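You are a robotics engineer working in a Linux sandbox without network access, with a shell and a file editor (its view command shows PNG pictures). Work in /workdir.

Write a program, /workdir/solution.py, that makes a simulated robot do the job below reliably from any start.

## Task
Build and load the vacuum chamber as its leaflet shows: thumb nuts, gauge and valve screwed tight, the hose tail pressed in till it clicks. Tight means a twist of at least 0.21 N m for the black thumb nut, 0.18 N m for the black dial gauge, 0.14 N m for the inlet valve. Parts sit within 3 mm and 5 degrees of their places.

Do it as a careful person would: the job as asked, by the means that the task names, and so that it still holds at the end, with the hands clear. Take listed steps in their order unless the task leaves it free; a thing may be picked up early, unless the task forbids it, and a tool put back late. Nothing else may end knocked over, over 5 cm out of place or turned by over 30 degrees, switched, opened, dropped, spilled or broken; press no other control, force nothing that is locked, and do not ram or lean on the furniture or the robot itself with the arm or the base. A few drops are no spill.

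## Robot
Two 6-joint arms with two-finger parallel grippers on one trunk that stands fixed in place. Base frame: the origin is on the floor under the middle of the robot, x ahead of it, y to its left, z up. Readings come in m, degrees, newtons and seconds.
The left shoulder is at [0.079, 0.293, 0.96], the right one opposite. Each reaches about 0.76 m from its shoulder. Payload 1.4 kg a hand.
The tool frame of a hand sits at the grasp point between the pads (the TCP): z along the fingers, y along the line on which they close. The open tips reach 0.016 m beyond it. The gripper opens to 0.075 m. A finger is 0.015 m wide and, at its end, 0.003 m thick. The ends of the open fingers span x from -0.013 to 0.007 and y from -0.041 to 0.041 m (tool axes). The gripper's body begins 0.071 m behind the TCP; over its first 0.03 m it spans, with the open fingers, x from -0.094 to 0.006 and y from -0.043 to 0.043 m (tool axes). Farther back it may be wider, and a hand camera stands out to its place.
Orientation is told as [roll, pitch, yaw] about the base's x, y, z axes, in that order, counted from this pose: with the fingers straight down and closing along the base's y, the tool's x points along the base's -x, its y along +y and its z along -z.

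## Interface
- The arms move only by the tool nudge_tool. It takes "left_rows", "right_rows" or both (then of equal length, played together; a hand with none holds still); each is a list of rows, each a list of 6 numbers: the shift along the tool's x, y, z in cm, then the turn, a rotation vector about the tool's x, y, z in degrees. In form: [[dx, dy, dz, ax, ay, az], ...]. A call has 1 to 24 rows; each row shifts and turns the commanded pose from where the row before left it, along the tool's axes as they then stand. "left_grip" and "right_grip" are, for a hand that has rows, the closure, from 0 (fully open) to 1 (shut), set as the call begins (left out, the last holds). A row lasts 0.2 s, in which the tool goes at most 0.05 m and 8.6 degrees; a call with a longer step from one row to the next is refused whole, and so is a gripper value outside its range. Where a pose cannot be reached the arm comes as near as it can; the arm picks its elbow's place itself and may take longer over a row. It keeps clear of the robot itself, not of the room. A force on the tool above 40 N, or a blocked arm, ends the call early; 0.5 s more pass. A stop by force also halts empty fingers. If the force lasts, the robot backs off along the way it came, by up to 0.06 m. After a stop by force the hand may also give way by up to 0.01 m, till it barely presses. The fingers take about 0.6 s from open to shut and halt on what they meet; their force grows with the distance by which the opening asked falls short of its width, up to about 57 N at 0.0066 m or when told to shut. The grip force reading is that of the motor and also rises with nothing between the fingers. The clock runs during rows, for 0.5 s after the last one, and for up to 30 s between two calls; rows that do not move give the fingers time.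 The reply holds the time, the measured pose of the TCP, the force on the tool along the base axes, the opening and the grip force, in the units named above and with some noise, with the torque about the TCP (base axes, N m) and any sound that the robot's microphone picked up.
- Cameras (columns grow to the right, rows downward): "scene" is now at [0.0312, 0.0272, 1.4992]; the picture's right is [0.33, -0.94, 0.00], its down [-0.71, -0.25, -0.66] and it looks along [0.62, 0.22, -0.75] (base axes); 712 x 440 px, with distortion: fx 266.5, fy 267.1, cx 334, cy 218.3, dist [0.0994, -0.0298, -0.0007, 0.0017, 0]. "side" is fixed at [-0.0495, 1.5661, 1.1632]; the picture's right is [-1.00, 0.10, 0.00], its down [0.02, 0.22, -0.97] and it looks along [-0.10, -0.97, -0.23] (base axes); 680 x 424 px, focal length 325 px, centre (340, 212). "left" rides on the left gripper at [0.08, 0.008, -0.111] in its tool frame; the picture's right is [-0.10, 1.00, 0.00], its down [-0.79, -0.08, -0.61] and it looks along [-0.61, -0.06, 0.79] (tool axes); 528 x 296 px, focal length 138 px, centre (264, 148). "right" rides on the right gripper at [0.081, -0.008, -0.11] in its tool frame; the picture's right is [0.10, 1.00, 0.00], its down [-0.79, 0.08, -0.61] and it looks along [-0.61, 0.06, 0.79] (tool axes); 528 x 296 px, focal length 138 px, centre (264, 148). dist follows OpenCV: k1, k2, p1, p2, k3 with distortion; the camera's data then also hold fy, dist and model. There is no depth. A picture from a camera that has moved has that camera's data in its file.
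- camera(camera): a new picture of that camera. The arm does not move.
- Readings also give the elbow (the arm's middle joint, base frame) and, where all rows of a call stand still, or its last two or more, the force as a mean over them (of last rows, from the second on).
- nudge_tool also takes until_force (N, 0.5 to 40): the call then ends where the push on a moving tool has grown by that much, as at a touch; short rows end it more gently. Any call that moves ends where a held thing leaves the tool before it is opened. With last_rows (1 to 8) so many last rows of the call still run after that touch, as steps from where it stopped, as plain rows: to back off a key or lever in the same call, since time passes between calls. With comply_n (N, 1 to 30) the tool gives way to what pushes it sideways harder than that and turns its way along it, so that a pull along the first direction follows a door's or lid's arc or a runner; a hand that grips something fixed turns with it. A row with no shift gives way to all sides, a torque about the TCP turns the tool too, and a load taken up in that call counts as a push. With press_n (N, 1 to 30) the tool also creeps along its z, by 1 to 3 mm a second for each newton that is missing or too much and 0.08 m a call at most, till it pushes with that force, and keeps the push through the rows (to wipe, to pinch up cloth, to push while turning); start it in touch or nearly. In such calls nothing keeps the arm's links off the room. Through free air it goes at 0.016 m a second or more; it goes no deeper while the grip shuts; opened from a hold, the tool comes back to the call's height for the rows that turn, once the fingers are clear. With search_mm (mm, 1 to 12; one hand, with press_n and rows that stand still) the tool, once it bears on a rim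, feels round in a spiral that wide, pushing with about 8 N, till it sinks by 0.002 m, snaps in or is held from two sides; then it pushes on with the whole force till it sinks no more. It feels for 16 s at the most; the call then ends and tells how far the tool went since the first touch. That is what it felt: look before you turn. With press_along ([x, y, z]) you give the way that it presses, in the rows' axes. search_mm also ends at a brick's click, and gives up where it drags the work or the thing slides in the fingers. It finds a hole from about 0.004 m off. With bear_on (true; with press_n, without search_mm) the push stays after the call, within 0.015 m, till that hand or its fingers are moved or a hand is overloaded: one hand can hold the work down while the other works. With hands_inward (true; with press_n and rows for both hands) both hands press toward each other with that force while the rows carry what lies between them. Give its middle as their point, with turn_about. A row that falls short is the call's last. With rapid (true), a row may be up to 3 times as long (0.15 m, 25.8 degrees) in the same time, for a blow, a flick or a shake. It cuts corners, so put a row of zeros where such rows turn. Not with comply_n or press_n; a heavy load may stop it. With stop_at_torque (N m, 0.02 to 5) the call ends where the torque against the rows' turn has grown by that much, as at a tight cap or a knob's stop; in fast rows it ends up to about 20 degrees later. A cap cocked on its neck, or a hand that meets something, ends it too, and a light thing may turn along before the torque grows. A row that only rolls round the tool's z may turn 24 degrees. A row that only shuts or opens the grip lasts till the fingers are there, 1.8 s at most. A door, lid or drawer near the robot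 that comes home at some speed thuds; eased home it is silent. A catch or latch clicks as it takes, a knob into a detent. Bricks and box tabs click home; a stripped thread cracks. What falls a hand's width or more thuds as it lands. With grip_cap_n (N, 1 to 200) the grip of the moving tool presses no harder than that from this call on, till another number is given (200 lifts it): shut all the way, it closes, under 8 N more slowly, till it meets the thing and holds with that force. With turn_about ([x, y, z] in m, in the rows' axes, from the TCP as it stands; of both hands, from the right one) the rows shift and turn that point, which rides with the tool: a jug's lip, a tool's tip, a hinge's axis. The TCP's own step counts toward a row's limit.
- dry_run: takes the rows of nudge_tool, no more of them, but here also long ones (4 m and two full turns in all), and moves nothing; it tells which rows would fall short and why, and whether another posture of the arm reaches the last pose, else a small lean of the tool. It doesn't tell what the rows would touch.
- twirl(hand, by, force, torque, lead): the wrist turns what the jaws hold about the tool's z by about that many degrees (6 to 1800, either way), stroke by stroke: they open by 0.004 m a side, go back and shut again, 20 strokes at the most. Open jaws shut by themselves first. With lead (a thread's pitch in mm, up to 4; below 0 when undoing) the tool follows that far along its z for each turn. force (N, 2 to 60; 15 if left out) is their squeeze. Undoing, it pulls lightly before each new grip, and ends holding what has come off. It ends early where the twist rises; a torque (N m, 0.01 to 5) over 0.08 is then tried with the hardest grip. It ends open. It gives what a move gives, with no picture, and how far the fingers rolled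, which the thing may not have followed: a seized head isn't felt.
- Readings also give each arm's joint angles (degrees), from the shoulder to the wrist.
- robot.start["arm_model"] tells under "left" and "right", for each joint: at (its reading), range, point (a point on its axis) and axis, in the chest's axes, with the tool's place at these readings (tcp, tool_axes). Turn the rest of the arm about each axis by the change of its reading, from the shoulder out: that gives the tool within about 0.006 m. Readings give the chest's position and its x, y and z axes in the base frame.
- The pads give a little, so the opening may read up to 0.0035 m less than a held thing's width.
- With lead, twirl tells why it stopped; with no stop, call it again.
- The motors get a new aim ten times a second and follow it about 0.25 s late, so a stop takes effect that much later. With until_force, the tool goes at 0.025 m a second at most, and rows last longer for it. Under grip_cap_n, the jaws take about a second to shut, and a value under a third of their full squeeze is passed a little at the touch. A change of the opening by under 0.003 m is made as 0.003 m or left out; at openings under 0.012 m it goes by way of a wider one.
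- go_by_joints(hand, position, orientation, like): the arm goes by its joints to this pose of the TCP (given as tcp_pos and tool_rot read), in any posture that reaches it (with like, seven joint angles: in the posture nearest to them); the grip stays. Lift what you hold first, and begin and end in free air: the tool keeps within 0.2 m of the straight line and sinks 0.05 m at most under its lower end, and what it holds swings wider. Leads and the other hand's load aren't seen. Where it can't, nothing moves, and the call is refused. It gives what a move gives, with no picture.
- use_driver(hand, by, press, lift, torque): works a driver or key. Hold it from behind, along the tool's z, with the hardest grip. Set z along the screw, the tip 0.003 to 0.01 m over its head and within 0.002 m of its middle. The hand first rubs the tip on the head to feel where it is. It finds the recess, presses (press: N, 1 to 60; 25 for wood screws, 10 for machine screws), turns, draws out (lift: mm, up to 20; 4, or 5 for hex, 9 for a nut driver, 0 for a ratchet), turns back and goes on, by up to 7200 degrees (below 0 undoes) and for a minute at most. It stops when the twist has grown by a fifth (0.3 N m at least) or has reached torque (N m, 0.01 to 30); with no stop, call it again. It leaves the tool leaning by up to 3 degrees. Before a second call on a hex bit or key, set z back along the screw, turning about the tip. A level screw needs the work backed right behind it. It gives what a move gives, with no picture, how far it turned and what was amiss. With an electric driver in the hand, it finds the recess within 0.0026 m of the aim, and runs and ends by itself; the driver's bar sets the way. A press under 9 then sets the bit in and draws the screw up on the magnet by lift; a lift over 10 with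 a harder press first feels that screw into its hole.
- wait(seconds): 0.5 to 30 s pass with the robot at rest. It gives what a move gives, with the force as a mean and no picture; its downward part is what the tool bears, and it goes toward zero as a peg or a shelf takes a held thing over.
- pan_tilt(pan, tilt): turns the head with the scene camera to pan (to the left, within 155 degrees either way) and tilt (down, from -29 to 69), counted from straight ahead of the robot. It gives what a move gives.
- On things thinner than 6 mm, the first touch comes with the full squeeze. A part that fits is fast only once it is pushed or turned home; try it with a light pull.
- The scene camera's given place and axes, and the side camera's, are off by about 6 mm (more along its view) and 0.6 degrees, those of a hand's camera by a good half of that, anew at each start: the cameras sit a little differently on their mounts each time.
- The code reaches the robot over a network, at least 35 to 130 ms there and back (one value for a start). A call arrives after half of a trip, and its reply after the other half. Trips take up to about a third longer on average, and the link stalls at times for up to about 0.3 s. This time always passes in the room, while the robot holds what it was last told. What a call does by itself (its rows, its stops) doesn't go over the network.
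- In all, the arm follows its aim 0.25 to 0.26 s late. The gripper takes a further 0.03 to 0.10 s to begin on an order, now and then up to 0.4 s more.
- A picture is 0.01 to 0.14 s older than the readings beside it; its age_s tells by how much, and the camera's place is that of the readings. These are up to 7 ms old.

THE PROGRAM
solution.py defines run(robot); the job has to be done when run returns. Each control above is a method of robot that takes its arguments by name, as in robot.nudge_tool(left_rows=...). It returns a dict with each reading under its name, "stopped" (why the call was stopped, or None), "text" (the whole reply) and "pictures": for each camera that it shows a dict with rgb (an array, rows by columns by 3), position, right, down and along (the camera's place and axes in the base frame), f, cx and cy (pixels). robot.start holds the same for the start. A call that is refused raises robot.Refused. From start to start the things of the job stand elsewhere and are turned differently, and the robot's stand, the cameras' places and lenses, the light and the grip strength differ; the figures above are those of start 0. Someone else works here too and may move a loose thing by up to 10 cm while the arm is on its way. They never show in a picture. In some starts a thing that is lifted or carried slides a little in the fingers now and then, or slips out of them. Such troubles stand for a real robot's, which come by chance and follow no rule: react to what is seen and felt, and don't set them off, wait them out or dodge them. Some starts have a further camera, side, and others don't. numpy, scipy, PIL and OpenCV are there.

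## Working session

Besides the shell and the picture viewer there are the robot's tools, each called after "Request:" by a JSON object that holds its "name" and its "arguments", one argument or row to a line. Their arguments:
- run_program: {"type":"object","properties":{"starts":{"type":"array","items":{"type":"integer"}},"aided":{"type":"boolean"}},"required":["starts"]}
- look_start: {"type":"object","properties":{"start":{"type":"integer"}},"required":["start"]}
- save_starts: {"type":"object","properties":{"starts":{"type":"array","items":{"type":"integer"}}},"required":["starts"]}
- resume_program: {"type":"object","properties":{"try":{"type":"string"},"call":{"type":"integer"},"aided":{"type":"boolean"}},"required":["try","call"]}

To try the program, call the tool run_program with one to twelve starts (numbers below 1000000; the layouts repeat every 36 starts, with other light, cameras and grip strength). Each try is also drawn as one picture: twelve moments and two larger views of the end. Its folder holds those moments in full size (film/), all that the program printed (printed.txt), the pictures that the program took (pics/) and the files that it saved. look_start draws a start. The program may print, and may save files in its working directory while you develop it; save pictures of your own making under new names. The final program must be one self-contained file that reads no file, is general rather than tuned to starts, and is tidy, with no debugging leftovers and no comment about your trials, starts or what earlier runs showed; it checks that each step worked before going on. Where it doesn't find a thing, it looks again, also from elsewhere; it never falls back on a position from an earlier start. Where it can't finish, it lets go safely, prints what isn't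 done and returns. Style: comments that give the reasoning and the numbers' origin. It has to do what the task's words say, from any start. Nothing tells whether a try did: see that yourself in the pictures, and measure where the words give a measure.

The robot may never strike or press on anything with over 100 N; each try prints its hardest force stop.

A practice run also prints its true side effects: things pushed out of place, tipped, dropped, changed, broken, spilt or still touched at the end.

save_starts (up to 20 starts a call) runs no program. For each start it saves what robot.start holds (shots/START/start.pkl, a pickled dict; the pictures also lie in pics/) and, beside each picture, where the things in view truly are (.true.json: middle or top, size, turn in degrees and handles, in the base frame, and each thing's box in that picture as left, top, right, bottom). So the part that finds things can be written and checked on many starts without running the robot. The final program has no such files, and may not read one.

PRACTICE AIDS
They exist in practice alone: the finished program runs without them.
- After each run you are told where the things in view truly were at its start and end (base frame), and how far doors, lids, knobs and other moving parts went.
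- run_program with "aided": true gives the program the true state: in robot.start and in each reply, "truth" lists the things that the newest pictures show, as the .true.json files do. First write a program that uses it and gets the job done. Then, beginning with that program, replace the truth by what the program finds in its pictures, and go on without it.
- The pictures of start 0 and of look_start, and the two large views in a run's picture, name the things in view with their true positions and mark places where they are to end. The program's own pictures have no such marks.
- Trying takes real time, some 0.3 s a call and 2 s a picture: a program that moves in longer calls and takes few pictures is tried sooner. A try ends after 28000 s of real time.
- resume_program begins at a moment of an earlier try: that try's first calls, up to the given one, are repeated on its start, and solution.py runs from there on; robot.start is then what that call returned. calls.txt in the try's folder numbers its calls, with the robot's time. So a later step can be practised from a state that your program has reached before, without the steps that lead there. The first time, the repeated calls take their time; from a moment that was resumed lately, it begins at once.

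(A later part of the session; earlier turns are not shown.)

View /tmp/m.png

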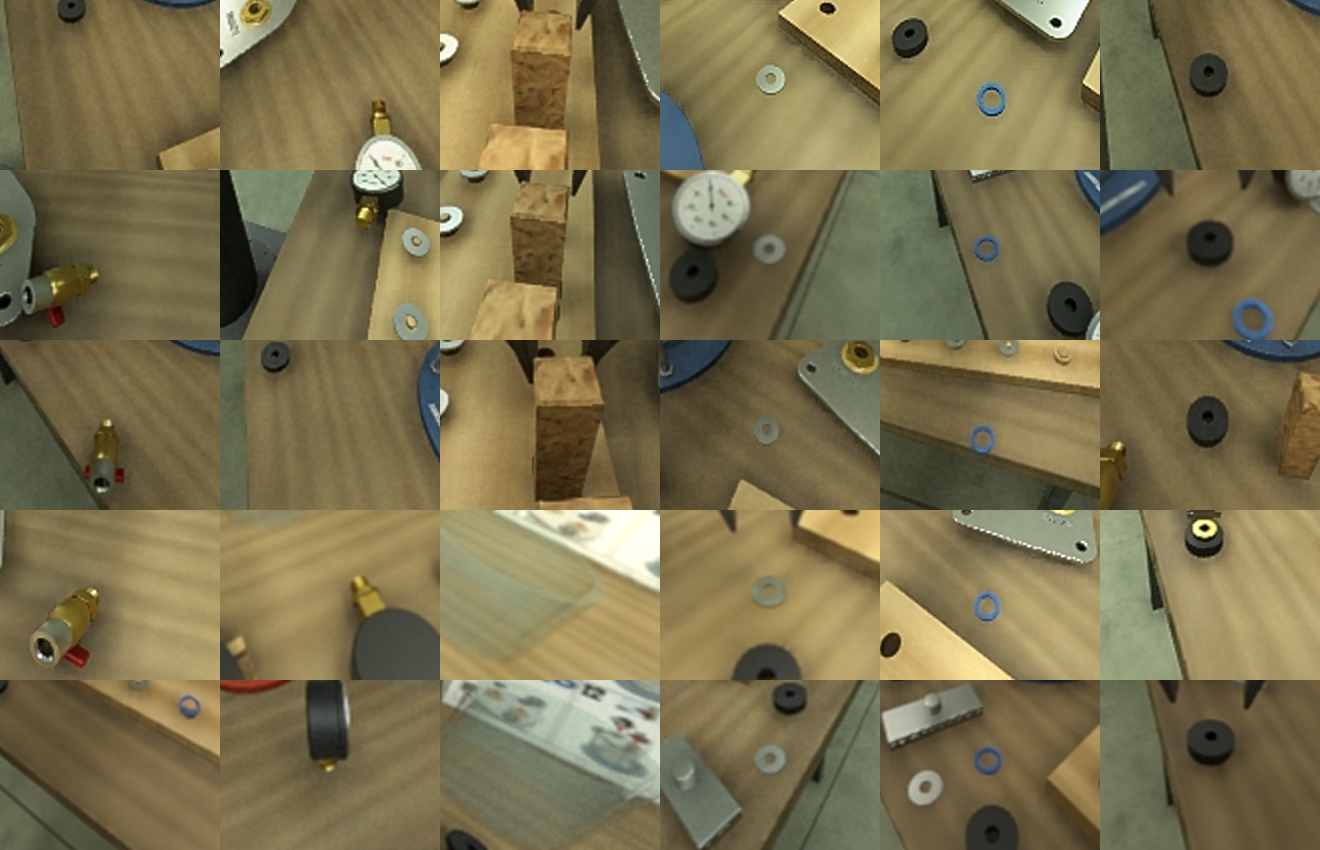

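```bash
cd /workdir && wc -l src/*.py && cat src/a_geometry.py src/b_shapes.py src/f_parts.py
```

```text
   179 src/a_geometry.py
   164 src/b_shapes.py
   219 src/c_vision.py
   367 src/d_arm.py
   156 src/e_calibration.py
   144 src/f_parts.py
   144 src/g_finding.py
   145 src/h_planning.py
   239 src/i_cell.py
   104 src/j_grips.py
   315 src/k_handling.py
   180 src/l_arranging.py
   215 src/m_screwing.py
   182 src/n_job.py
  2753 total
import copy
import itertools

import cv2
import numpy as np
from scipy.spatial import ConvexHull, cKDTree
from scipy.spatial.distance import cdist
from scipy.spatial.transform import Rotation

MM = 1e-3
DEG = np.pi / 180
EX, EY, EZ = np.eye(3)
FINGERS_DOWN = np.diag([-1.0, 1.0, -1.0])  # tool axes at roll = pitch = yaw = 0


class Failed(Exception):
    """A step, or one attempt at it, did not work out."""


# ---------------------------------------------------------------------------
# Poses: 4 x 4 matrices, in metres and radians; most helpers also take stacks.
# ---------------------------------------------------------------------------

def pose(rotation=None, at=(0, 0, 0)):
    T = np.eye(4)
    if rotation is not None:
        T[:3, :3] = rotation
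    T[:3, 3] = at
    return T


def inverse(T):
    out = np.zeros_like(T)
    out[..., :3, :3] = np.swapaxes(T[..., :3, :3], -1, -2)
    out[..., :3, 3] = -np.einsum("...ji,...j->...i", T[..., :3, :3], T[..., :3, 3])
    out[..., 3, 3] = 1
    return out


def apply(T, points):
    return np.asarray(points, float) @ T[:3, :3].T + T[:3, 3]


def turn(vector):
    return cv2.Rodrigues(np.asarray(vector, float))[0]


def turn_vector(rotation):
    return Rotation.from_matrix(rotation[..., :3, :3]).as_rotvec()


def flat(x=0.0, y=0.0, z=0.0, yaw=0.0):
    return pose(turn(yaw * EZ), (x, y, z))


def nudged(x):
    """The pose for a small shift x[:3] and turn x[3:]."""
    return pose(turn(x[3:]), x[:3])


def shifted(T, by):
    return pose(T[:3, :3], T[:3, 3] + by)


def lifted(T, by):
    return shifted(T, by * EZ)


def turned(T, vector):
    """T turned about its own origin, by a vector in the base's axes."""
    return pose(turn(vector) @ T[:3, :3], T[:3, 3])


def yaw_of(T):
    return np.arctan2(T[1, 0] - T[0, 1], T[0, 0] + T[1, 1])


def tilt_of(T):
    return np.arccos(np.clip(T[2, 2], -1, 1))


def wrapped(angle, period=2 * np.pi):
    return (angle + period / 2) % period - period / 2


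def norm(v):
    return np.sqrt(np.sum(np.square(v), axis=-1))


def unit(v):
    return v / (norm(v)[..., None] + 1e-12)


def hand_axes(heading, lean=0.0, roll=0.0):
    """Fingers down, rolled about themselves, then leaned out toward `heading`."""
    return turn(heading * EZ) @ turn(-lean * EY) @ turn(roll * EZ) @ FINGERS_DOWN


# ---------------------------------------------------------------------------
# Kinematics. The lengths are those of robot.start["arm_model"], turned to the
# posture with the upper arm upright, the forearm level and the fingers down.
# ---------------------------------------------------------------------------

JOINTS = [0, 1, 3, 4, 5, 6]  # the third of the seven angles read is a dummy
SQUARE = np.array([0, 0, 90, 90, 90, 0]) * DEG
LOWEST = np.array([-148, -88, 2, -88, 2, -118]) * DEG
HIGHEST = np.array([173, 118, 175, 88, 178, 118]) * DEG
SHOULDER = np.array([0.020, 0, 0])
UPPER_ARM = np.array([0, 0, 0.264])
FOREARM = np.array([0.245, 0, 0.060])
WRIST_DROP = np.array([0, 0, -0.074])
WRIST_TO_TCP = np.array([0.044, 0, 0.1663])  # tool axes


def about(axis, angle):
    """Stack of rotations about base axis 0, 1 or 2."""
    R = np.zeros(np.shape(angle) + (3, 3))
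    i, j = (axis + 1) % 3, (axis + 2) % 3
    R[..., axis, axis] = 1
    R[..., i, i] = R[..., j, j] = np.cos(angle)
    R[..., j, i] = np.sin(angle)
    R[..., i, j] = -R[..., j, i]
    return R


class Chain:
    def __init__(self, side):
        self.sign = 1 if side == "left" else -1
        self.root = np.array([0.06, 0.3 * self.sign, 0.96])

    def frames(self, q):
        """Tool pose, and a point on each joint's axis with its direction."""
        d, s = np.moveaxis(np.asarray(q) - SQUARE, -1, 0), self.sign
        r1 = about(2, -s * d[0])
        r2, r3, r4 = (r1 @ about(1, d[1:k].sum(0)) for k in (2, 3, 4))
        r5 = r4 @ about(0, s * d[4])
        tool = r5 @ about(2, s * d[5]) @ FINGERS_DOWN
        shoulder = self.root + r1 @ SHOULDER
        elbow = shoulder + r2 @ UPPER_ARM
        knuckle = elbow + r3 @ FOREARM
        wrist = knuckle + r4 @ WRIST_DROP
        T = np.zeros(d.shape[1:] + (4, 4))
        T[..., :3, :3], T[..., :3, 3], T[..., 3, 3] = tool, wrist + tool @ WRIST_TO_TCP, 1
        points = np.stack([self.root + 0 * wrist, shoulder, elbow, knuckle, wrist, wrist], -2)
        axes = np.stack([-s * r1[..., 2], r1[..., 1], r1[..., 1], r1[..., 1],
                         s * r4[..., 0], s * r5[..., 2]], -2)
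        return T, points, axes

    def tool(self, q):
        return self.frames(q)[0]

    def jacobian(self, q, point=(0, 0, 0)):
        """Shift of a point (tool axes) and turn of the tool, per joint angle."""
        T, points, axes = self.frames(q)
        return np.vstack([np.cross(axes, apply(T, point) - points).T, axes.T])

    def solve(self, T):
        """Elbow-up joint angles for tool poses; NaN where the arm is too short."""
        s = self.sign
        wrist = T[..., :3, 3] - T[..., :3, :3] @ WRIST_TO_TCP - self.root
        heading = np.arctan2(wrist[..., 1], wrist[..., 0])
        M = about(2, -heading) @ T[..., :3, :3] @ FINGERS_DOWN
        pitch = np.arctan2(M[..., 0, 2], M[..., 2, 2])
        out = norm(wrist[..., :2]) - SHOULDER[0] - WRIST_DROP[2] * np.sin(pitch)
        up = wrist[..., 2] - WRIST_DROP[2] * np.cos(pitch)
        a, b, c = UPPER_ARM[2], norm(FOREARM), np.hypot(out, up)
        with np.errstate(invalid="ignore"):
            q2 = np.arctan2(out, up) - np.arccos((a * a + c * c - b * b) / (2 * a * c))
            q3 = np.arccos((c * c - a * a - b * b) / (2 * a * b)) - np.arctan2(FOREARM[0], FOREARM[2])
        return SQUARE + np.stack([-s * heading, q2, q3, pitch - q2 - q3,
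                                  -s * np.arcsin(np.clip(M[..., 1, 2], -1, 1)),
                                  s * np.arctan2(M[..., 1, 0], M[..., 1, 1])], -1)

    def wrist_load(self, q):
        """Torque of the hand's weight (about 1.1 kg) on the three wrist joints."""
        T, points, axes = self.frames(q)
        middle = T[..., :3, 3] + T[..., :3, :3] @ np.array([-0.028, 0, -0.125])
        torque = np.sum(axes * np.cross(middle[..., None, :] - points, -11 * EZ), -1)
        return torque * np.array([0, 0, 0, 1, 1, 1])


# ---------------------------------------------------------------------------
# Solids. A part is a list of them; they give its edges for the cameras, tell
# what they hide, and how far a point is from them. Sizes are given in mm.
# `tone` is the change of colour from outside an outline to inside it, as
# (brightness, red - green, blue - brightness); None where it has no fixed sign.
# ---------------------------------------------------------------------------

def spaced(length, pitch=2 * MM, least=2):
    count = max(least, int(round(length / pitch)))
    return (np.arange(count) + 0.5) / count


def edge(points, along, face_a, face_b, eye):
    """Samples of an edge between two faces: place, way, inward way, faces seen."""
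    seen = sum((np.sum(n * (eye - points), -1) > 0).astype(int) for n in (face_a, face_b))
    wide = lambda v: np.broadcast_to(v, points.shape)
    return np.column_stack([points, wide(along), wide(-(face_a + face_b)), seen])


class Solid:
    def __init__(self, z, at=(0, 0), frame=None, edges="tbs", tone=None, clear=False, weight=1.0):
        self.low, self.high = z[0] * MM, z[1] * MM
        self.frame = pose(at=(at[0] * MM, at[1] * MM, 0)) if frame is None else frame
        self.local = inverse(self.frame)
        self.wanted, self.tone, self.clear, self.weight = edges, tone, clear, weight

    def moved(self, T):
        twin = copy.copy(self)
        twin.frame, twin.local = T @ self.frame, inverse(T @ self.frame)
        return twin

    def curves(self, eye):
        """The wanted edges: t(op), b(ottom), s(ides); T and B are those of a hole."""
        for c in self.edges(apply(self.local, eye)):
            R = self.frame[:3, :3].T
            yield np.column_stack([apply(self.frame, c[:, :3]), c[:, 3:6] @ R, c[:, 6:9] @ R, c[:, 9]])

    def hides(self, points, eye):
        p = apply(self.local, points)
        way = apply(self.local, eye) - p
        length = norm(way)
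        way = way / length[:, None]
        rise = np.where(np.abs(way[:, 2]) < 1e-9, 1e-9, way[:, 2])
        a, b = (self.low + 2e-5 - p[:, 2]) / rise, (self.high - 2e-5 - p[:, 2]) / rise
        near, far = np.maximum(np.minimum(a, b), 0), np.minimum(np.maximum(a, b), length)
        return self.chord(p[:, :2], way[:, :2], near, far) > 0.2 * MM

    def distance(self, points):
        p = apply(self.local, points)
        side = self.sideways(p[..., :2])
        ends = np.maximum(self.low - p[..., 2], p[..., 2] - self.high)
        return np.hypot(np.maximum(side, 0), np.maximum(ends, 0)) + np.minimum(np.maximum(side, ends), 0)


class Round(Solid):
    def __init__(self, radius, z, hole=0.0, **more):
        super().__init__(z, **more)
        self.radius, self.hole = radius * MM, hole * MM

    def edges(self, eye):
        rims = (("t", self.radius, self.high, 1, 1), ("b", self.radius, self.low, 1, -1),
                ("T", self.hole, self.high, -1, 1), ("B", self.hole, self.low, -1, -1))
        for key, radius, z, outward, upward in rims:
            if key in self.wanted:
                a = 2 * np.pi * spaced(2 * np.pi * np.sqrt(radius * 6 * MM), 1.2 * MM)
                out = np.column_stack([np.cos(a), np.sin(a), 0 * a])
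                yield edge(radius * out + z * EZ, np.cross(EZ, out), outward * out, upward * EZ, eye)
        if "s" in self.wanted:
            z = self.low + spaced(self.high - self.low) * (self.high - self.low)
            for side in (1, -1):
                a = np.arctan2(eye[1], eye[0]) + side * np.arccos(min(1, self.radius / norm(eye[:2])))
                out = np.array([np.cos(a), np.sin(a), 0])
                line = edge(self.radius * out + np.outer(z, EZ), EZ, out, out, eye)
                line[:, 9] = 1
                yield line

    def chord(self, p, way, near, far):
        a, b, c = np.sum(way * way, 1) + 1e-12, np.sum(p * way, 1), np.sum(p * p, 1)

        def within(radius):
            half = np.sqrt(np.maximum(b * b - a * (c - radius ** 2), 0))
            return np.maximum(np.minimum(far, (half - b) / a) - np.maximum(near, (-half - b) / a), 0)
        return within(self.radius - 2e-5) - (within(self.hole + 2e-5) if self.hole else 0)

    def sideways(self, p):
        r = norm(p)
        return np.maximum(r - self.radius, self.hole - r) if self.hole else r - self.radius

    def footprint(self):
        a = 2 * np.pi * spaced(2 * np.pi * self.radius, 12 * MM, 8)
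        return self.radius * np.column_stack([np.cos(a), np.sin(a)])


class Glass(Round):
    """A clear tube. Each wall that the eye looks through adds to its tint: those steps are its edges."""

    def edges(self, eye):
        a = 2 * np.pi * spaced(1, 1 / 120)
        out = np.column_stack([np.cos(a), np.sin(a), 0 * a])
        near = out @ eye > self.radius
        for z, upward in ((self.high, 1), (self.low, -1)):
            radius = np.where(near == (upward * (eye[2] - z) > 0), self.hole, self.radius)
            yield np.column_stack([radius[:, None] * out + z * EZ, np.cross(EZ, out), 0 * out - upward * EZ, 1 + 0 * a])
        yield from super().edges(eye)


class Prism(Solid):
    """A convex polygon, corners counterclockwise, drawn out along z."""

    def __init__(self, corners, z, **more):
        super().__init__(z, **more)
        self.corners = np.array(corners, float) * MM
        self.sides = np.roll(self.corners, -1, 0) - self.corners
        self.normals = unit(self.sides[:, ::-1] * [1, -1])
        self.offsets = np.sum(self.normals * self.corners, 1)

    def edges(self, eye):
        faces = np.column_stack([self.normals, 0 * self.offsets])
        for k, (corner, side) in enumerate(zip(self.corners, self.sides)):
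            line = np.r_[corner, 0] + np.outer(spaced(norm(side), least=1), np.r_[side, 0])
            for key, z, upward in (("t", self.high, EZ), ("b", self.low, -EZ)):
                if key in self.wanted:
                    yield edge(line + z * EZ, unit(np.r_[side, 0]), faces[k], upward, eye)
            if "s" in self.wanted:
                z = self.low + spaced(self.high - self.low) * (self.high - self.low)
                yield edge(np.r_[corner, 0] + np.outer(z, EZ), EZ, faces[k], faces[k - 1], eye)

    def chord(self, p, way, near, far):
        rate = way @ self.normals.T
        rate = np.where(np.abs(rate) < 1e-9, 1e-9, rate)
        t = (self.offsets - 2e-5 - p @ self.normals.T) / rate
        return (np.minimum(np.where(rate > 0, t, 9).min(1), far)
                - np.maximum(np.where(rate < 0, t, -9).max(1), near))

    def sideways(self, p):
        return (p @ self.normals.T - self.offsets).max(-1)

    def footprint(self):
        return np.vstack([c + np.outer(spaced(norm(s), 12 * MM, 1) - spaced(norm(s), 12 * MM, 1)[0], s)
                          for c, s in zip(self.corners, self.sides)])


def box(x, y, z, **more):
    return Prism([(x[0], y[0]), (x[1], y[0]), (x[1], y[1]), (x[0], y[1])], z, **more)


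def hexagon(radius, z, start=0.0, **more):
    a = start + np.arange(6) * np.pi / 3
    return Prism(radius * np.column_stack([np.cos(a), np.sin(a)]), z, **more)


class Wire:
    """A bare outline that hides nothing; `inward` points to the part's side of it."""
    clear, weight = True, 1.0

    def __init__(self, corners, inward, tone):
        self.corners, self.inward, self.tone = np.array(corners, float) * MM, np.array(inward, float), tone

    def curves(self, eye):
        for a, b in zip(self.corners, self.corners[1:]):
            line = a + np.outer(spaced(1, 0.125), b - a)
            yield np.column_stack([line, np.tile(np.r_[unit(b - a), self.inward, 1], (len(line), 1))])


# ---------------------------------------------------------------------------
# The parts. Sizes (mm) were measured from close-up pictures. A part's origin is the
# middle of the face it stands on; the base's label and the gauge's dial face its -y.
# ---------------------------------------------------------------------------

TABLE = 0.74
LIGHT, BLUE, RED = (0.87, -0.35, 0.35), (-0.4, -0.5, 0.8), (-0.3, 0.95, 0)
STEEL_ON_BLUE, STEEL_ON_WOOD, BRASS = (0.94, 0.2, -0.3), (0, -0.7, 0.7), (0, 0.5, -0.85)
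HAZE = (-0.3, -3, 1.5)  # the tube's tint is faint, so it counts threefold
FLOOR, ROD_TOP, VALVE_TOP = 12.8, 160, 43.7
RODS = [(0, 74), (-56.7, -47.6), (56.7, -47.6)]
POCKETS = (-24, 0, 24)
PORTS = {"gauge": (-32, 0), "valve": (32, 0)}


def mark(radius, z, **more):
    """A circle drawn on a face: the mouth of a hole."""
    return Round(radius, (z - 0.1, z), edges="t", clear=True, **more)


def base_solids():
    solids = [Round(88, (0, FLOOR), tone=BLUE),
              Round(46.25, (FLOOR, 26.3), hole=43.65, edges="tT", tone=STEEL_ON_BLUE),
              box((-30.2, 30.2), (-76, -70.1), (FLOOR, 12.9), edges="t", tone=STEEL_ON_BLUE)]
    for side in (1, -1):
        solids.append(box((-30, 30), (-1.6, 1.6), (FLOOR, 20.7), at=(0, 17.75 * side), edges="t", tone=STEEL_ON_BLUE))
        solids.append(box((-1.7, 1.7), (-8, 8), (FLOOR, 20.7), at=(40.3 * side, 0), edges="t", tone=STEEL_ON_BLUE))
    for at in RODS:
        solids += [hexagon(7.6, (FLOOR, 18.4), at=at, edges="t", tone=STEEL_ON_BLUE),
                   Round(3.9, (18.4, 132), at=at, edges="s"), Round(3.9, (132, ROD_TOP), at=at, edges="ts")]
    return solids


def lid_solids():
    a = np.arange(72) * 5 * DEG
    circle = np.column_stack([np.cos(a), np.sin(a)])
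    rim = np.vstack([63 * circle] + [14.1 * circle[::3] + at for at in RODS])
    solids = [Prism(rim[ConvexHull(rim).vertices], (0, 6), edges="t", tone=STEEL_ON_WOOD)]
    solids += [mark(4.6, 6, at=at, tone=DARK) for at in RODS]
    for at in PORTS.values():
        solids += [Round(18.3, (6, 6.5), at=at, edges="t", tone=BRASS), hexagon(15, (6.5, 16), at=at, edges=""),
                   mark(7, 14.7, at=at, tone=DARK)]
    return solids


def cradle_walls():
    return ([box((-37.5, 37.5), (-2, 2), (0, 20), at=(0, 13 * side)) for side in (1, -1)]
            + [box((-1.2, 1.2), (-15, 15), (0, 20), at=(x, 0)) for x in (-36.3, -12, 12, 36.3)]
            + [box((-37.5, 37.5), (-15, 15), (0, 4))])


def gauge_solids():
    dial = pose(turn(90 * DEG * EX), (0, 0, 42 * MM))
    return [Round(26, (-11, 11), frame=dial), box((-6.7, 6.7), (-6.7, 6.7), (3, 17), edges="s"),
            Round(9.8, (0, 3), edges="bs"), Round(6.4, (-12, 0), edges="bs")]


def valve_solids():
    return [hexagon(11.5, (0, 8), edges="bs"), Round(11, (8, 30), edges="s"), Round(9.5, (30, VALVE_TOP), edges="ts"),
            mark(5, VALVE_TOP, tone=DARK), box((-16.5, 16.5), (-20, -15.2), (13, 23), tone=RED),
            Round(6.4, (-12, 0), edges="bs")]


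TRAY_TOP = 18
PEGS = [(56 * k, 0) for k in range(-2, 3)]
TRAY_PLACES = [("washer", (*at, 26)) for at in PEGS[:3]] + [("ring", (*at, 26)) for at in PEGS[3:]] + [
    ("gauge", (-106, 66, TRAY_TOP)), ("valve", (-48, 66, TRAY_TOP)), ("tail", (-3.7, 66, TRAY_TOP))] + [
    ("blank", (38 + 45 * k, 66, 5)) for k in range(3)]

# kind: (solids as the cameras see them, how many times it repeats in a full turn; 0 for round)
SHAPES = {
    "base": (base_solids(), 1),
    "black gasket": ([Round(59.8, (0, 4), hole=48.5, edges="tbTB", tone=DARK)], 0),
    "cradle": ([box((-37.5, 37.5), (-15, 15), (0, 20), tone=LIGHT)] + [
        box((-10.2, 10.2), (-10.5, 10.5), (19.9, 20), at=(x, 0), edges="t", tone=DARK, clear=True) for x in POCKETS], 2),
    "blank": ([box((-10, 10), (-10, 10), (0, 80))], 4),
    "sinker": ([box((-38.8, 38.8), (-14.8, 14.8), (0, 12), edges="ts"), Round(6.5, (12, 24), edges="ts")], 2),
    "tube": ([Glass(54, (0, 110), hole=48.8, edges="s", tone=HAZE, clear=True)], 0),
    "red gasket": ([Round(59.8, (0, 10), hole=46.8, edges="tbT", tone=RED)], 0),
    "lid": (lid_solids(), 1),
    "washer": ([Round(11, (0, 2), edges=""), mark(11, 2.1), mark(4.45, 2.1)], 0),
    "nut": ([Round(14.8, (5.9, 15.4), tone=DARK), Round(8, (0, 5.9), edges=""), mark(4, 15.4, tone=DARK)], 0),
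    "ring": ([Round(10, (0, 3), hole=6.8, edges="tbT", tone=BLUE)], 0),
    "gauge": (gauge_solids(), 1),
    "valve": (valve_solids(), 1),
    "tail": ([Round(7, (0, 9)), Round(4, (9, 33), edges="ts"), Round(4.4, (-12, 0), edges="bs")], 0),
    "rod": ([Round(3.9, (-12, 0), edges="s"), mark(3.9, 0.05)], 0),  # its free end
    "port": ([Round(13, (-9.5, -1.3), edges=""), mark(7, -1.25, tone=DARK)], 0),  # its top
    "tray": ([box((-141.6, 147.8), (-26, 94), (0, TRAY_TOP), edges="tb")], 1),
}
BODIES = {  # where what a finger meets differs from what a camera sees
    "cradle": cradle_walls(),
    "tube": SHAPES["tube"][0],
    "battens": [Round(70, (0, 8))],  # under the black gasket; a fingertip may rest on them
    "clutter": [box((190, 600), (-60, 130), (0, 45)), box((170, 600), (130, 400), (0, 100))],  # right of the tray
    "tray": SHAPES["tray"][0] + [Round(5.5, (TRAY_TOP, 26), at=at) for at in PEGS],
}
PLAINNESS = {"tube": 0.5, "lid": 0.65, "valve": 0.65, "gauge": 0.65}  # how well its edges show, where not fully


class Thing:
    """A part or an obstacle, at the pose T."""

    def __init__(self, kind, T, body=None):
        self.kind, self.T = kind, T
        self.solids, self.symmetry = SHAPES.get(kind, ([], 1))
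        self.body = body or BODIES.get(kind) or [s for s in self.solids if not s.clear]
        self.corners = np.vstack([apply(s.frame, np.column_stack([ring, np.full(len(ring), z)]))
                                  for s in self.body for ring in [s.footprint()]
                                  for z in np.linspace(s.low, s.high, int((s.high - s.low) / 0.03) + 2)])
        self.bounds, self.plainness = (self.corners.min(0), self.corners.max(0)), PLAINNESS.get(kind, 1)
        self.fitted = self.on_tray = False  # built into the chamber; still in its place on the tray
        self.slack = self.twist = 0.0  # of a screw: its way down to its seat; the last twist read on it

    @property
    def toppled(self):
        return tilt_of(self.T) > 25 * DEG

    def distance(self, points, far):
        """Distance of points from the thing; any over `far` may be given as too small, but not under it."""
        p = apply(inverse(self.T), points)
        distance = norm(np.maximum(np.maximum(self.bounds[0] - p, p - self.bounds[1]), 0))
        near = distance < far
        if near.any():
            distance[near] = np.min([s.distance(p[near]) for s in self.body], 0)
        return distance

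    def shadow_distance(self, points):
        """Distance of points from the thing as seen from above; negative inside its outline."""
        hull = ConvexHull(apply(self.T, self.corners)[:, :2]).equations
        return (points[..., :2] @ hull[:, :2].T + hull[:, 2]).max(-1)

    def yaws(self, step=10 * DEG):
        """The turns about its own axis that leave it looking the same."""
        return np.arange(0, 2 * np.pi - 1e-6, 2 * np.pi / self.symmetry if self.symmetry else step)


def tray_parts(tray):
    parts = [Thing(kind, tray.T @ pose(at=np.array(at) * MM)) for kind, at in TRAY_PLACES]
    for part in parts:
        part.on_tray = True
    return parts
```

```bash
cd /workdir && cat src/c_vision.py src/g_finding.py
```

```text
# ---------------------------------------------------------------------------
# Pictures, and fitting a part's edges to them
# ---------------------------------------------------------------------------

def sample(image, pixels):
    shape = pixels.shape[:-1]
    u, v = pixels.reshape(shape[0], -1, 2).astype(np.float32).transpose(2, 0, 1)
    out = cv2.remap(image, u, v, cv2.INTER_CUBIC, borderMode=cv2.BORDER_REPLICATE)
    return out.reshape(shape + image.shape[2:])


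class View:
    """One picture as a pinhole camera at the pose T (x right, y down, z ahead)."""

    def __init__(self, picture):
        self.f = picture["f"]
        self.middle = np.array([picture["cx"], picture["cy"]]) - 0.5  # counted from pixel centres
        self.K = np.array([[self.f, 0, self.middle[0]], [0, self.f, self.middle[1]], [0, 0, 1]])
        self.rgb = np.ascontiguousarray(picture["rgb"])
        self.free = np.ones(self.rgb.shape[:2], np.uint8)  # 0 where the robot is in the way
        if "dist" in picture:
            lens = self.K.copy()
            lens[1, 1] = picture.get("fy", self.f)
            maps = cv2.initUndistortRectifyMap(lens, np.array(picture["dist"], float), None, self.K,
                                               self.free.shape[::-1], cv2.CV_32FC1)
            self.rgb = cv2.remap(self.rgb, *maps, cv2.INTER_CUBIC)
            self.free = cv2.erode(cv2.remap(self.free, *maps, cv2.INTER_NEAREST), np.ones((5, 5)))
        axes = np.array([picture["right"], picture["down"], picture["along"]]).T
        self.T = pose(Rotation.from_matrix(axes).as_matrix(), picture["position"])
        self.arm = self.shares = None
        self.hands = []  # other hands that stood in the picture, as (solids, pose)
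        self.balance(np.ones(3))

    def balance(self, gains):
        self.balanced = rgb = self.rgb.astype(np.float32) * np.asarray(gains, np.float32)
        light = rgb.mean(2)
        self.colour = cv2.GaussianBlur(np.dstack([light, rgb[..., 0] - rgb[..., 1], rgb[..., 2] - light]),
                                       (0, 0), 0.5)
        self.du, self.dv = (cv2.Scharr(self.colour, -1, *d) / 32 for d in ((1, 0), (0, 1)))

    def pixels(self, points):
        """Pixels of points in the camera's axes; those behind it land far outside."""
        ahead = points[..., 2:] > 0.01
        return np.where(ahead, points[..., :2] / np.maximum(points[..., 2:], 0.01) * self.f + self.middle, -99)

    def project(self, points):
        return self.pixels(apply(inverse(self.T), points))

    def rays(self, pixels):
        flat_rays = np.concatenate([(pixels - self.middle) / self.f, np.ones(pixels.shape[:-1] + (1,))], -1)
        return unit(flat_rays @ self.T[:3, :3].T)

    def usable(self, pixels):
        rows, columns = self.free.shape
        u, v = np.moveaxis(np.round(pixels).astype(int), -1, 0)
        inside = (u > 1) & (u < columns - 2) & (v > 1) & (v < rows - 2)
        return inside & (self.free[np.clip(v, 0, rows - 1), np.clip(u, 0, columns - 1)] > 0)

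    def cover(self, points, margin=2):
        """Mark the convex hull of these points (camera axes) as not usable."""
        points = points[points[:, 2] > 0.011]
        if len(points) > 2:
            hull = cv2.convexHull(np.round(np.clip(self.pixels(points), -3000, 3000)).astype(np.int32))
            cv2.fillConvexPoly(self.free, hull, 0)
            cv2.polylines(self.free, [hull], True, 0, 2 * margin)


def unhidden(points, eye, things):
    """Which points the eye sees past things, given as (solids, pose)."""
    shown = np.ones(len(points), bool)
    for solids, T in things:
        there, eye_there = apply(inverse(T), points), apply(inverse(T), eye)
        for solid in solids:
            if not solid.clear and shown.any():
                shown[shown] = ~solid.hides(there[shown], eye_there)
    return shown


class Outline:
    """The edges of solids at the pose T that a view can see, as short samples."""

    def __init__(self, view, solids, T, others=(), masked=True):
        self.view, self.to_camera = view, inverse(view.T) @ T
        eye = inverse(self.to_camera)[:3, 3]
        curves = [(s, c) for s in solids for c in s.curves(eye)]
        per_curve = lambda values: np.repeat(np.array(values, float), [len(c) for _, c in curves], 0)
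        data = np.vstack([c for _, c in curves])
        points, along, inward, faces = data[:, :3], data[:, 3:6], data[:, 6:9], data[:, 9]
        pixels = self.pixels(points)
        shown = (faces > 0) | (per_curve([s.clear for s, _ in curves]) > 0)
        shown[shown] = unhidden(points[shown], eye, [(solids, np.eye(4))])
        self.whole = max(shown.sum(), 1)
        shown &= view.usable(pixels) if masked else pixels[:, 0] > 0
        shown[shown] = unhidden(apply(T, points[shown]), view.T[:3, 3], [*others, *view.hands])
        # A crease close beside an outline would only be drawn to that stronger edge.
        crease = faces == 2
        if (shown & crease).any() and (shown & ~crease).any():
            gap = cKDTree(pixels[shown & ~crease]).query(pixels[shown & crease])[0]
            shown[shown & crease] = gap > 2.5
        step = self.pixels(points + 1e-4 * along) - pixels
        normals = unit(step[:, ::-1] * [1, -1])
        normals[np.sum(normals * (self.pixels(points + 1e-4 * inward) - pixels), 1) < 0] *= -1
        tones = per_curve([(0, 0, 0) if s.tone is None else s.tone for s, _ in curves])
        tones[crease] = 0
        # Samples closer than a pixel and a half share their evidence.
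        weights = per_curve([s.weight for s, _ in curves]) * np.where(crease, 0.5, 1)
        weights *= np.clip(norm(step) * 1e4 * 1.5 * MM, 0.1, 1.5) / 1.5
        self.all_points, self.shown = points, shown
        self.points, self.at, self.normals = points[shown], pixels[shown], normals[shown]
        self.tones, self.weights = tones[shown], weights[shown]
        self.curve = per_curve(range(len(curves)))[shown]

    def pixels(self, points):
        return self.view.pixels(apply(self.to_camera, points))

    def strength(self, gradient):
        """Edge strength from colour gradients (sample, position, channel)."""
        signed = np.einsum("npc,nc->np", gradient, self.tones)
        return np.where(self.tones.any(1)[:, None], signed, norm(gradient))

    def measure(self, reach):
        """Offset in pixels to the picture's edge along each normal, and its clarity."""
        offsets = np.arange(-reach - 0.5, reach + 0.75, 0.25)
        at = self.at[:, None] + offsets[:, None] * self.normals[:, None]
        own = (sample(self.view.du, at) * self.normals[:, None, :1]
               + sample(self.view.dv, at) * self.normals[:, None, 1:])
        # Pooling along the curve lifts faint edges over the grain and the wood's streaks.
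        pooled, count = own.copy(), np.ones(len(own))
        for k in (1, 2):
            near = (self.curve[k:] == self.curve[:-k]) & (norm(self.at[k:] - self.at[:-k]) < 8)
            pooled[k:] += own[:-k] * near[:, None, None]
            pooled[:-k] += own[k:] * near[:, None, None]
            count[k:] += near
            count[:-k] += near
        strength = np.maximum(self.strength(pooled / count[:, None, None]), 0)
        inner = strength[:, 1:-1]
        peaks = (inner >= strength[:, :-2]) & (inner > strength[:, 2:])
        merit = peaks * np.sqrt(inner) * np.exp(-(offsets[1:-1] / reach) ** 2)
        best, rows = merit.argmax(1) + 1, np.arange(len(merit))
        before, peak, after = (strength[rows, best + k] for k in (-1, 0, 1))
        offset = offsets[best] + 0.125 * (before - after) / np.minimum(before - 2 * peak + after, -1e-6)
        clarity = np.clip((peak - 1.5) / 6, 0, 1) * (merit.max(1) > 0)  # the grain gives about 1.5
        return np.where(clarity > 0, offset, 0), clarity

    def jacobian(self):
        """Pixels along the normals per shift and turn of the part, in its own axes."""
        p = apply(self.to_camera, self.points)
        slope = np.column_stack([self.normals, -np.sum(self.normals * p[:, :2], 1) / p[:, 2]])
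        slope = (slope * self.view.f / p[:, 2:]) @ self.to_camera[:3, :3]
        return np.column_stack([slope, np.cross(self.points, slope)])

    def evidence(self, at):
        """How well edges run through the samples if they lay at these pixels (sample, trial, 2)."""
        rows, columns = self.view.free.shape
        u, v = np.moveaxis(np.round(at).astype(int), -1, 0)
        u, v = np.clip(u, 0, columns - 1), np.clip(v, 0, rows - 1)
        du, dv, n = self.view.du[v, u], self.view.dv[v, u], self.normals[:, None]
        across = self.strength(du * n[..., :1] + dv * n[..., 1:])
        merit = np.clip(across - 0.5 * np.abs(self.strength(du * n[..., 1:] - dv * n[..., :1])), 0, 8)
        return self.weights @ merit / self.weights.sum()

    def best_shift(self, radius):
        """The shift in whole pixels that puts the outline on the most edges."""
        steps = np.arange(-radius, radius + 1)
        shifts = np.stack(np.meshgrid(steps, steps), -1).reshape(-1, 2)
        merit = self.evidence(self.at[:, None] + shifts) * (1 - 0.1 * (norm(shifts) / radius) ** 2)
        return shifts[merit.argmax()], merit.max()

    def best_slide(self, T, radius):
        """The same for a level shift of the part, which stands at T, by up to `radius`."""
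        pixel = norm(apply(self.to_camera, self.points.mean(0))) / self.view.f
        steps = np.linspace(-radius, radius, 2 * int(min(radius / pixel, 25)) + 3)
        shifts = np.stack(np.meshgrid(steps, steps, 0), -1).reshape(-1, 3)
        merit = self.evidence(self.pixels(self.points[:, None] + shifts @ T[:3, :3]))
        merit *= 1 - 0.1 * (norm(shifts) / radius) ** 2
        return shifts[merit.argmax()], merit.max()


def level_spread(T, spread):
    """The covariance, in the axes of T, of shifts (mm) and turns (degrees) along the base's axes."""
    to_part = np.kron(np.eye(2), T[:3, :3].T) * spread * np.repeat([MM, DEG], 3)
    return to_part @ to_part.T


class Fit:
    """A part's pose from its edges in some views, held toward a prior.

    `spread` is the prior's standard deviation of shift (mm) and turn (degrees) in the
    part's axes, or its covariance. `match` is the share of the visible edges that were
    found where the pose puts them, and `seen` the share of the part in the best view.
    """

    def __init__(self, views, solids, T, spread, others=(), reaches=(4, 3, 2, 1.5, 1.5), start=None,
                 masked=True):
        spread = np.array(spread, float)
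        covariance = spread if spread.ndim == 2 else np.diag((spread * np.repeat([MM, DEG], 3)) ** 2)
        prior = np.linalg.inv(covariance)
        self.T, self.match, self.seen, self.information = T if start is None else start, 0.0, 0.0, prior
        for reach in reaches:
            outlines = [Outline(view, solids, self.T, others, masked) for view in views]
            outlines = [o for o in outlines if len(o.at) > 5]
            if not outlines:
                self.match = self.seen = 0.0
                return
            offset, clarity = np.hstack([o.measure(reach) for o in outlines])
            J, weights = np.vstack([o.jacobian() for o in outlines]), np.hstack([o.weights for o in outlines])
            back = inverse(self.T) @ T
            pull, step = prior @ np.r_[back[:3, 3], turn_vector(back)], np.zeros(6)
            for _ in range(6):
                miss = offset - J @ step
                # Neighbouring samples share their errors, so each counts as 0.7 px, not 0.3.
                w = weights * clarity / (1 + (miss / (0.4 * reach)) ** 2) ** 2 / 0.7 ** 2
                self.information = J.T @ (J * w[:, None]) + prior
                step = np.linalg.solve(self.information, J.T @ (w * offset) + pull)
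            self.T = self.T @ nudged(step)
            self.match = weights @ (clarity * (np.abs(miss) < 0.7)) / weights.sum()
            self.seen = max(len(o.at) / o.whole for o in outlines)


# ---------------------------------------------------------------------------
# Finding parts: colours tell roughly where one lies, its edges then tell exactly.
# Every camera is balanced so that the table's wood has one colour. The others are given
# against that, as logarithms: brightness, red over green, blue over the other two.
# ---------------------------------------------------------------------------

WOOD = np.array([135.0, 120.0, 82.0])
COLOURS = {  # mean and spread, measured on the parts
    "wood": ((-0.04, 0, 0), (0.18, 0.045, 0.06)),
    "pale": ((0.36, 0.03, -0.08), (0.12, 0.05, 0.08)),
    "haze": ((0.03, -0.11, 0.15), (0.18, 0.045, 0.06)),
    "grey": ((0.08, -0.17, 0.29), (0.22, 0.06, 0.08)),
    "white": ((0.6, -0.11, 0.3), (0.18, 0.06, 0.08)),
    "black": ((-1.0, -0.1, 0.27), (0.3, 0.12, 0.18)),
    "blue": ((-0.27, -0.41, 0.84), (0.3, 0.16, 0.22)),
    "red": ((-0.3, 0.65, -0.39), (0.25, 0.22, 0.22)),
    "brass": ((-0.15, 0, -0.35), (0.35, 0.08, 0.18)),
}


def around(radius, z, at=(0, 0), count=12):
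    a = 2 * np.pi * np.arange(count) / count
    return np.column_stack([at[0] + radius * np.cos(a), at[1] + radius * np.sin(a), 0 * a + z])


def grid(xs, ys, z):
    return np.stack(np.meshgrid(xs, ys, z), -1).reshape(-1, 3).astype(float)


def beside(colours, x, y, z):
    """One group of points for each side of a rectangle."""
    return ([(colours, grid((-0.6 * x, 0, 0.6 * x), (side * y,), z)) for side in (1, -1)]
            + [(colours, grid((-x, x), (-0.3 * y, 0, 0.3 * y), z))])


# kind: (height of its foot over the table, [(colours, points in mm)]); a "-" before colours means "not".
# The first group is the same whichever way the part is turned.
PAINT = {
    "base": (0, [("blue", np.vstack([around(80, 12, count=18), around(62, 12)])), ("-blue", around(99, 6, count=18))]),
    "tray": (0, [("pale", around(20, 18)), ("pale", grid(np.arange(-130, 140, 33), (-18, 22), 18)),
                 ("-pale", np.vstack([grid(np.arange(-120, 140, 40), (-42,), 0), grid((-156, 162), (-10, 20), 9)])),
                 ("-wood pale", np.vstack([around(7, 27, at, 6) for at in PEGS]))]),
    "lid": (12, [("grey", around(5, 6, count=4)),
                 ("grey", np.vstack([grid((-12, 0, 12), (30, 45), 6), grid((-40, -20, 0, 20, 40), (-33, -46), 6)])),
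                 ("-grey white", np.vstack([around(12, 16, at, 6) for at in PORTS.values()])),
                 ("-grey", np.array([(0, -74, 6), (-62, 45, 6), (62, 45, 6), (-76, 0, 6), (76, 0, 6)])),
                 ("grey", np.array([(0.85 * x, 0.85 * y, 6) for x, y in RODS]))]),
    "red gasket": (0, [("red", around(54, 8, count=20)), ("-red", np.vstack([around(36, 5), around(72, 5)]))]),
    "black gasket": (12, [("black", around(54, 3, count=20)), ("-black", around(38, 3)), ("-black", around(70, 3))]),
    "cradle": (0, [("white grey", around(10, 20)), ("white grey", grid((-32, -16, 16, 32), (-11, 0, 11), 20)),
                   ("-white", grid(POCKETS, (0,), 20)), *beside("white", 36, 13, 20)[::2],
                   *beside("-white grey", 52, 30, 10)]),
    "sinker": (0, [("grey", around(11, 12)), ("grey", grid((-32, -18, 18, 32), (-9, 0, 9), 12)),
                   *beside("-grey white", 49, 26, 6)]),
    "tube": (0, [("haze grey", np.vstack([around(42, z) for z in (10, 55, 100)])),
                 ("-haze grey", around(130, 55)), ("-haze grey", grid((0,), (-66, 66), (30, 55, 80)))]),
    "nut": (0, [("black", around(9, 13, count=8)), ("-black", around(26, 7)), ("wood haze", around(26, 7))]),
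}


def wood_gains(views, table):
    """Gains that give the table its standard colour; most of these points show bare wood."""
    seen = [sample(view.rgb, pixels)[view.usable(pixels)] for view in views for pixels in [view.project(table)]]
    return WOOD / np.maximum(np.median(np.vstack(seen), 0), 10)


def colour_shares(view):
    """For each colour a picture of how surely a pixel has it."""
    r, g, b = np.log((cv2.GaussianBlur(view.balanced, (0, 0), 0.6) + 3) / (WOOD + 3)).transpose(2, 0, 1)
    colour = np.dstack([(r + g + b) / 3, r - g, b - (r + g) / 2])
    odds = {name: np.exp(-0.5 * np.sum(((colour - mean) / spread) ** 2, -1))
            for name, (mean, spread) in COLOURS.items()}
    total = sum(odds.values()) + 0.003
    return {name: odd / total for name, odd in odds.items()}


def paint_score(view, paint, places, yaw):
    """How well the colours round each place suit the part: 0 to 1."""
    score = np.ones(len(places))
    for colours, points in paint:
        live = np.flatnonzero(score > 0.15)
        pixels = view.project(places[live, None] + apply(flat(yaw=yaw), points * MM))
        usable = view.usable(pixels)
        u, v = np.moveaxis(np.round(pixels).astype(int) * usable[..., None], -1, 0)
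        share = sum(view.shares[name][v, u] for name in colours.lstrip("-").split())
        share = 1 - share if colours[0] == "-" else share
        score[live] *= np.sum(share * usable, 1) / np.maximum(usable.sum(1), 0.6 * len(points))
    return score * (score > 0.15)


def candidates(view, kind, low, high, known, count):
    """The likeliest poses of a part on the table between two corners, best first, with their scores."""
    foot, paint = PAINT[kind]
    view.shares = view.shares or colour_shares(view)
    size, symmetry = max(norm(points[:, :2]).max() for _, points in paint) * MM, SHAPES[kind][1]
    step = np.clip(size / 15, 3 * MM, 6 * MM)
    places = grid(np.arange(low[0], high[0], step), np.arange(low[1], high[1], step), TABLE + foot * MM)
    places = places[paint_score(view, paint[:1], places, 0) > 0.3]
    for thing in known:
        places = places[thing.shadow_distance(places) > 8 * MM]
    yaws = np.arange(0, 2 * np.pi / symmetry, 1.5 * step / size) if symmetry and kind != "base" else [0.0]
    scores = np.array([paint_score(view, paint, places, yaw) for yaw in yaws])
    best, found = scores.max(0), []
    while len(found) < count and best.any():
        k = best.argmax()
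        found.append((flat(*places[k], yaws[scores[:, k].argmax()]), best[k]))
        best = np.where(norm(places - places[k]) < max(0.025, 0.3 * size), 0, best)
    return found


def search(views, kind, low, high, known, count=1):
    """Fits of up to `count` parts of a kind, sought by colour in the first view and checked in all."""
    solids, found = SHAPES[kind][0], []
    others = [(thing.solids, thing.T) for thing in known]
    for T, score in candidates(views[0], kind, low, high, known, count + 2):
        if len(found) >= count and score < 0.6 * found[count - 1][0]:
            break
        if kind == "base":  # its colour is the same all round; the rods and rails tell its turn
            T = max((Fit(views[:1], solids, T @ flat(yaw=yaw * DEG), (5, 5, 0.5, 0.1, 0.1, 5), reaches=(3, 2))
                     for yaw in range(0, 360, 10)), key=lambda fit: fit.match).T
        fit = Fit(views[:1], solids, T, (8, 8, 0.5, 0.1, 0.1, 6), others, reaches=(4, 3, 2, 1.5))
        if len(views) > 1:
            fit = Fit(nearest_views(views, T), solids, T, (8, 8, 5, 1, 1, 6), others,
                      reaches=(6, 4, 3, 2, 1.5, 1.5), start=fit.T)
        found = sorted(found + [(score * min(fit.match / 0.5, 1), fit)], key=lambda f: -f[0])
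    return [fit for merit, fit in found[:count] if merit > 0.15]


def nearest_views(views, T, count=6):
    """The first view, and the nearest others that show a place."""
    showing = [view for view in views[1:] if view.usable(view.project(T[:3, 3] + 0.01 * EZ))]
    return views[:1] + sorted(showing, key=lambda view: norm(view.T[:3, 3] - T[:3, 3]))[:count]


def table_edges(view):
    """The x of the table's front edge and the y of its left end: where the wood's colour ends."""
    view.shares = view.shares or colour_shares(view)
    xs, ys = np.arange(0.1, 0.6, 4 * MM), np.arange(-0.3, 0.9, 4 * MM)
    pixels = view.project(grid(xs, ys, TABLE)).reshape(len(ys), len(xs), 2)
    wood = (sample(view.shares["wood"] + view.shares["pale"], pixels) > 0.7) & view.usable(pixels)
    front = np.argmax(wood[ys < 0.35].mean(0) > 0.55)
    return xs[front], ys[np.flatnonzero(wood[:, front + 2:].mean(1) > 0.5)[-1]]
```

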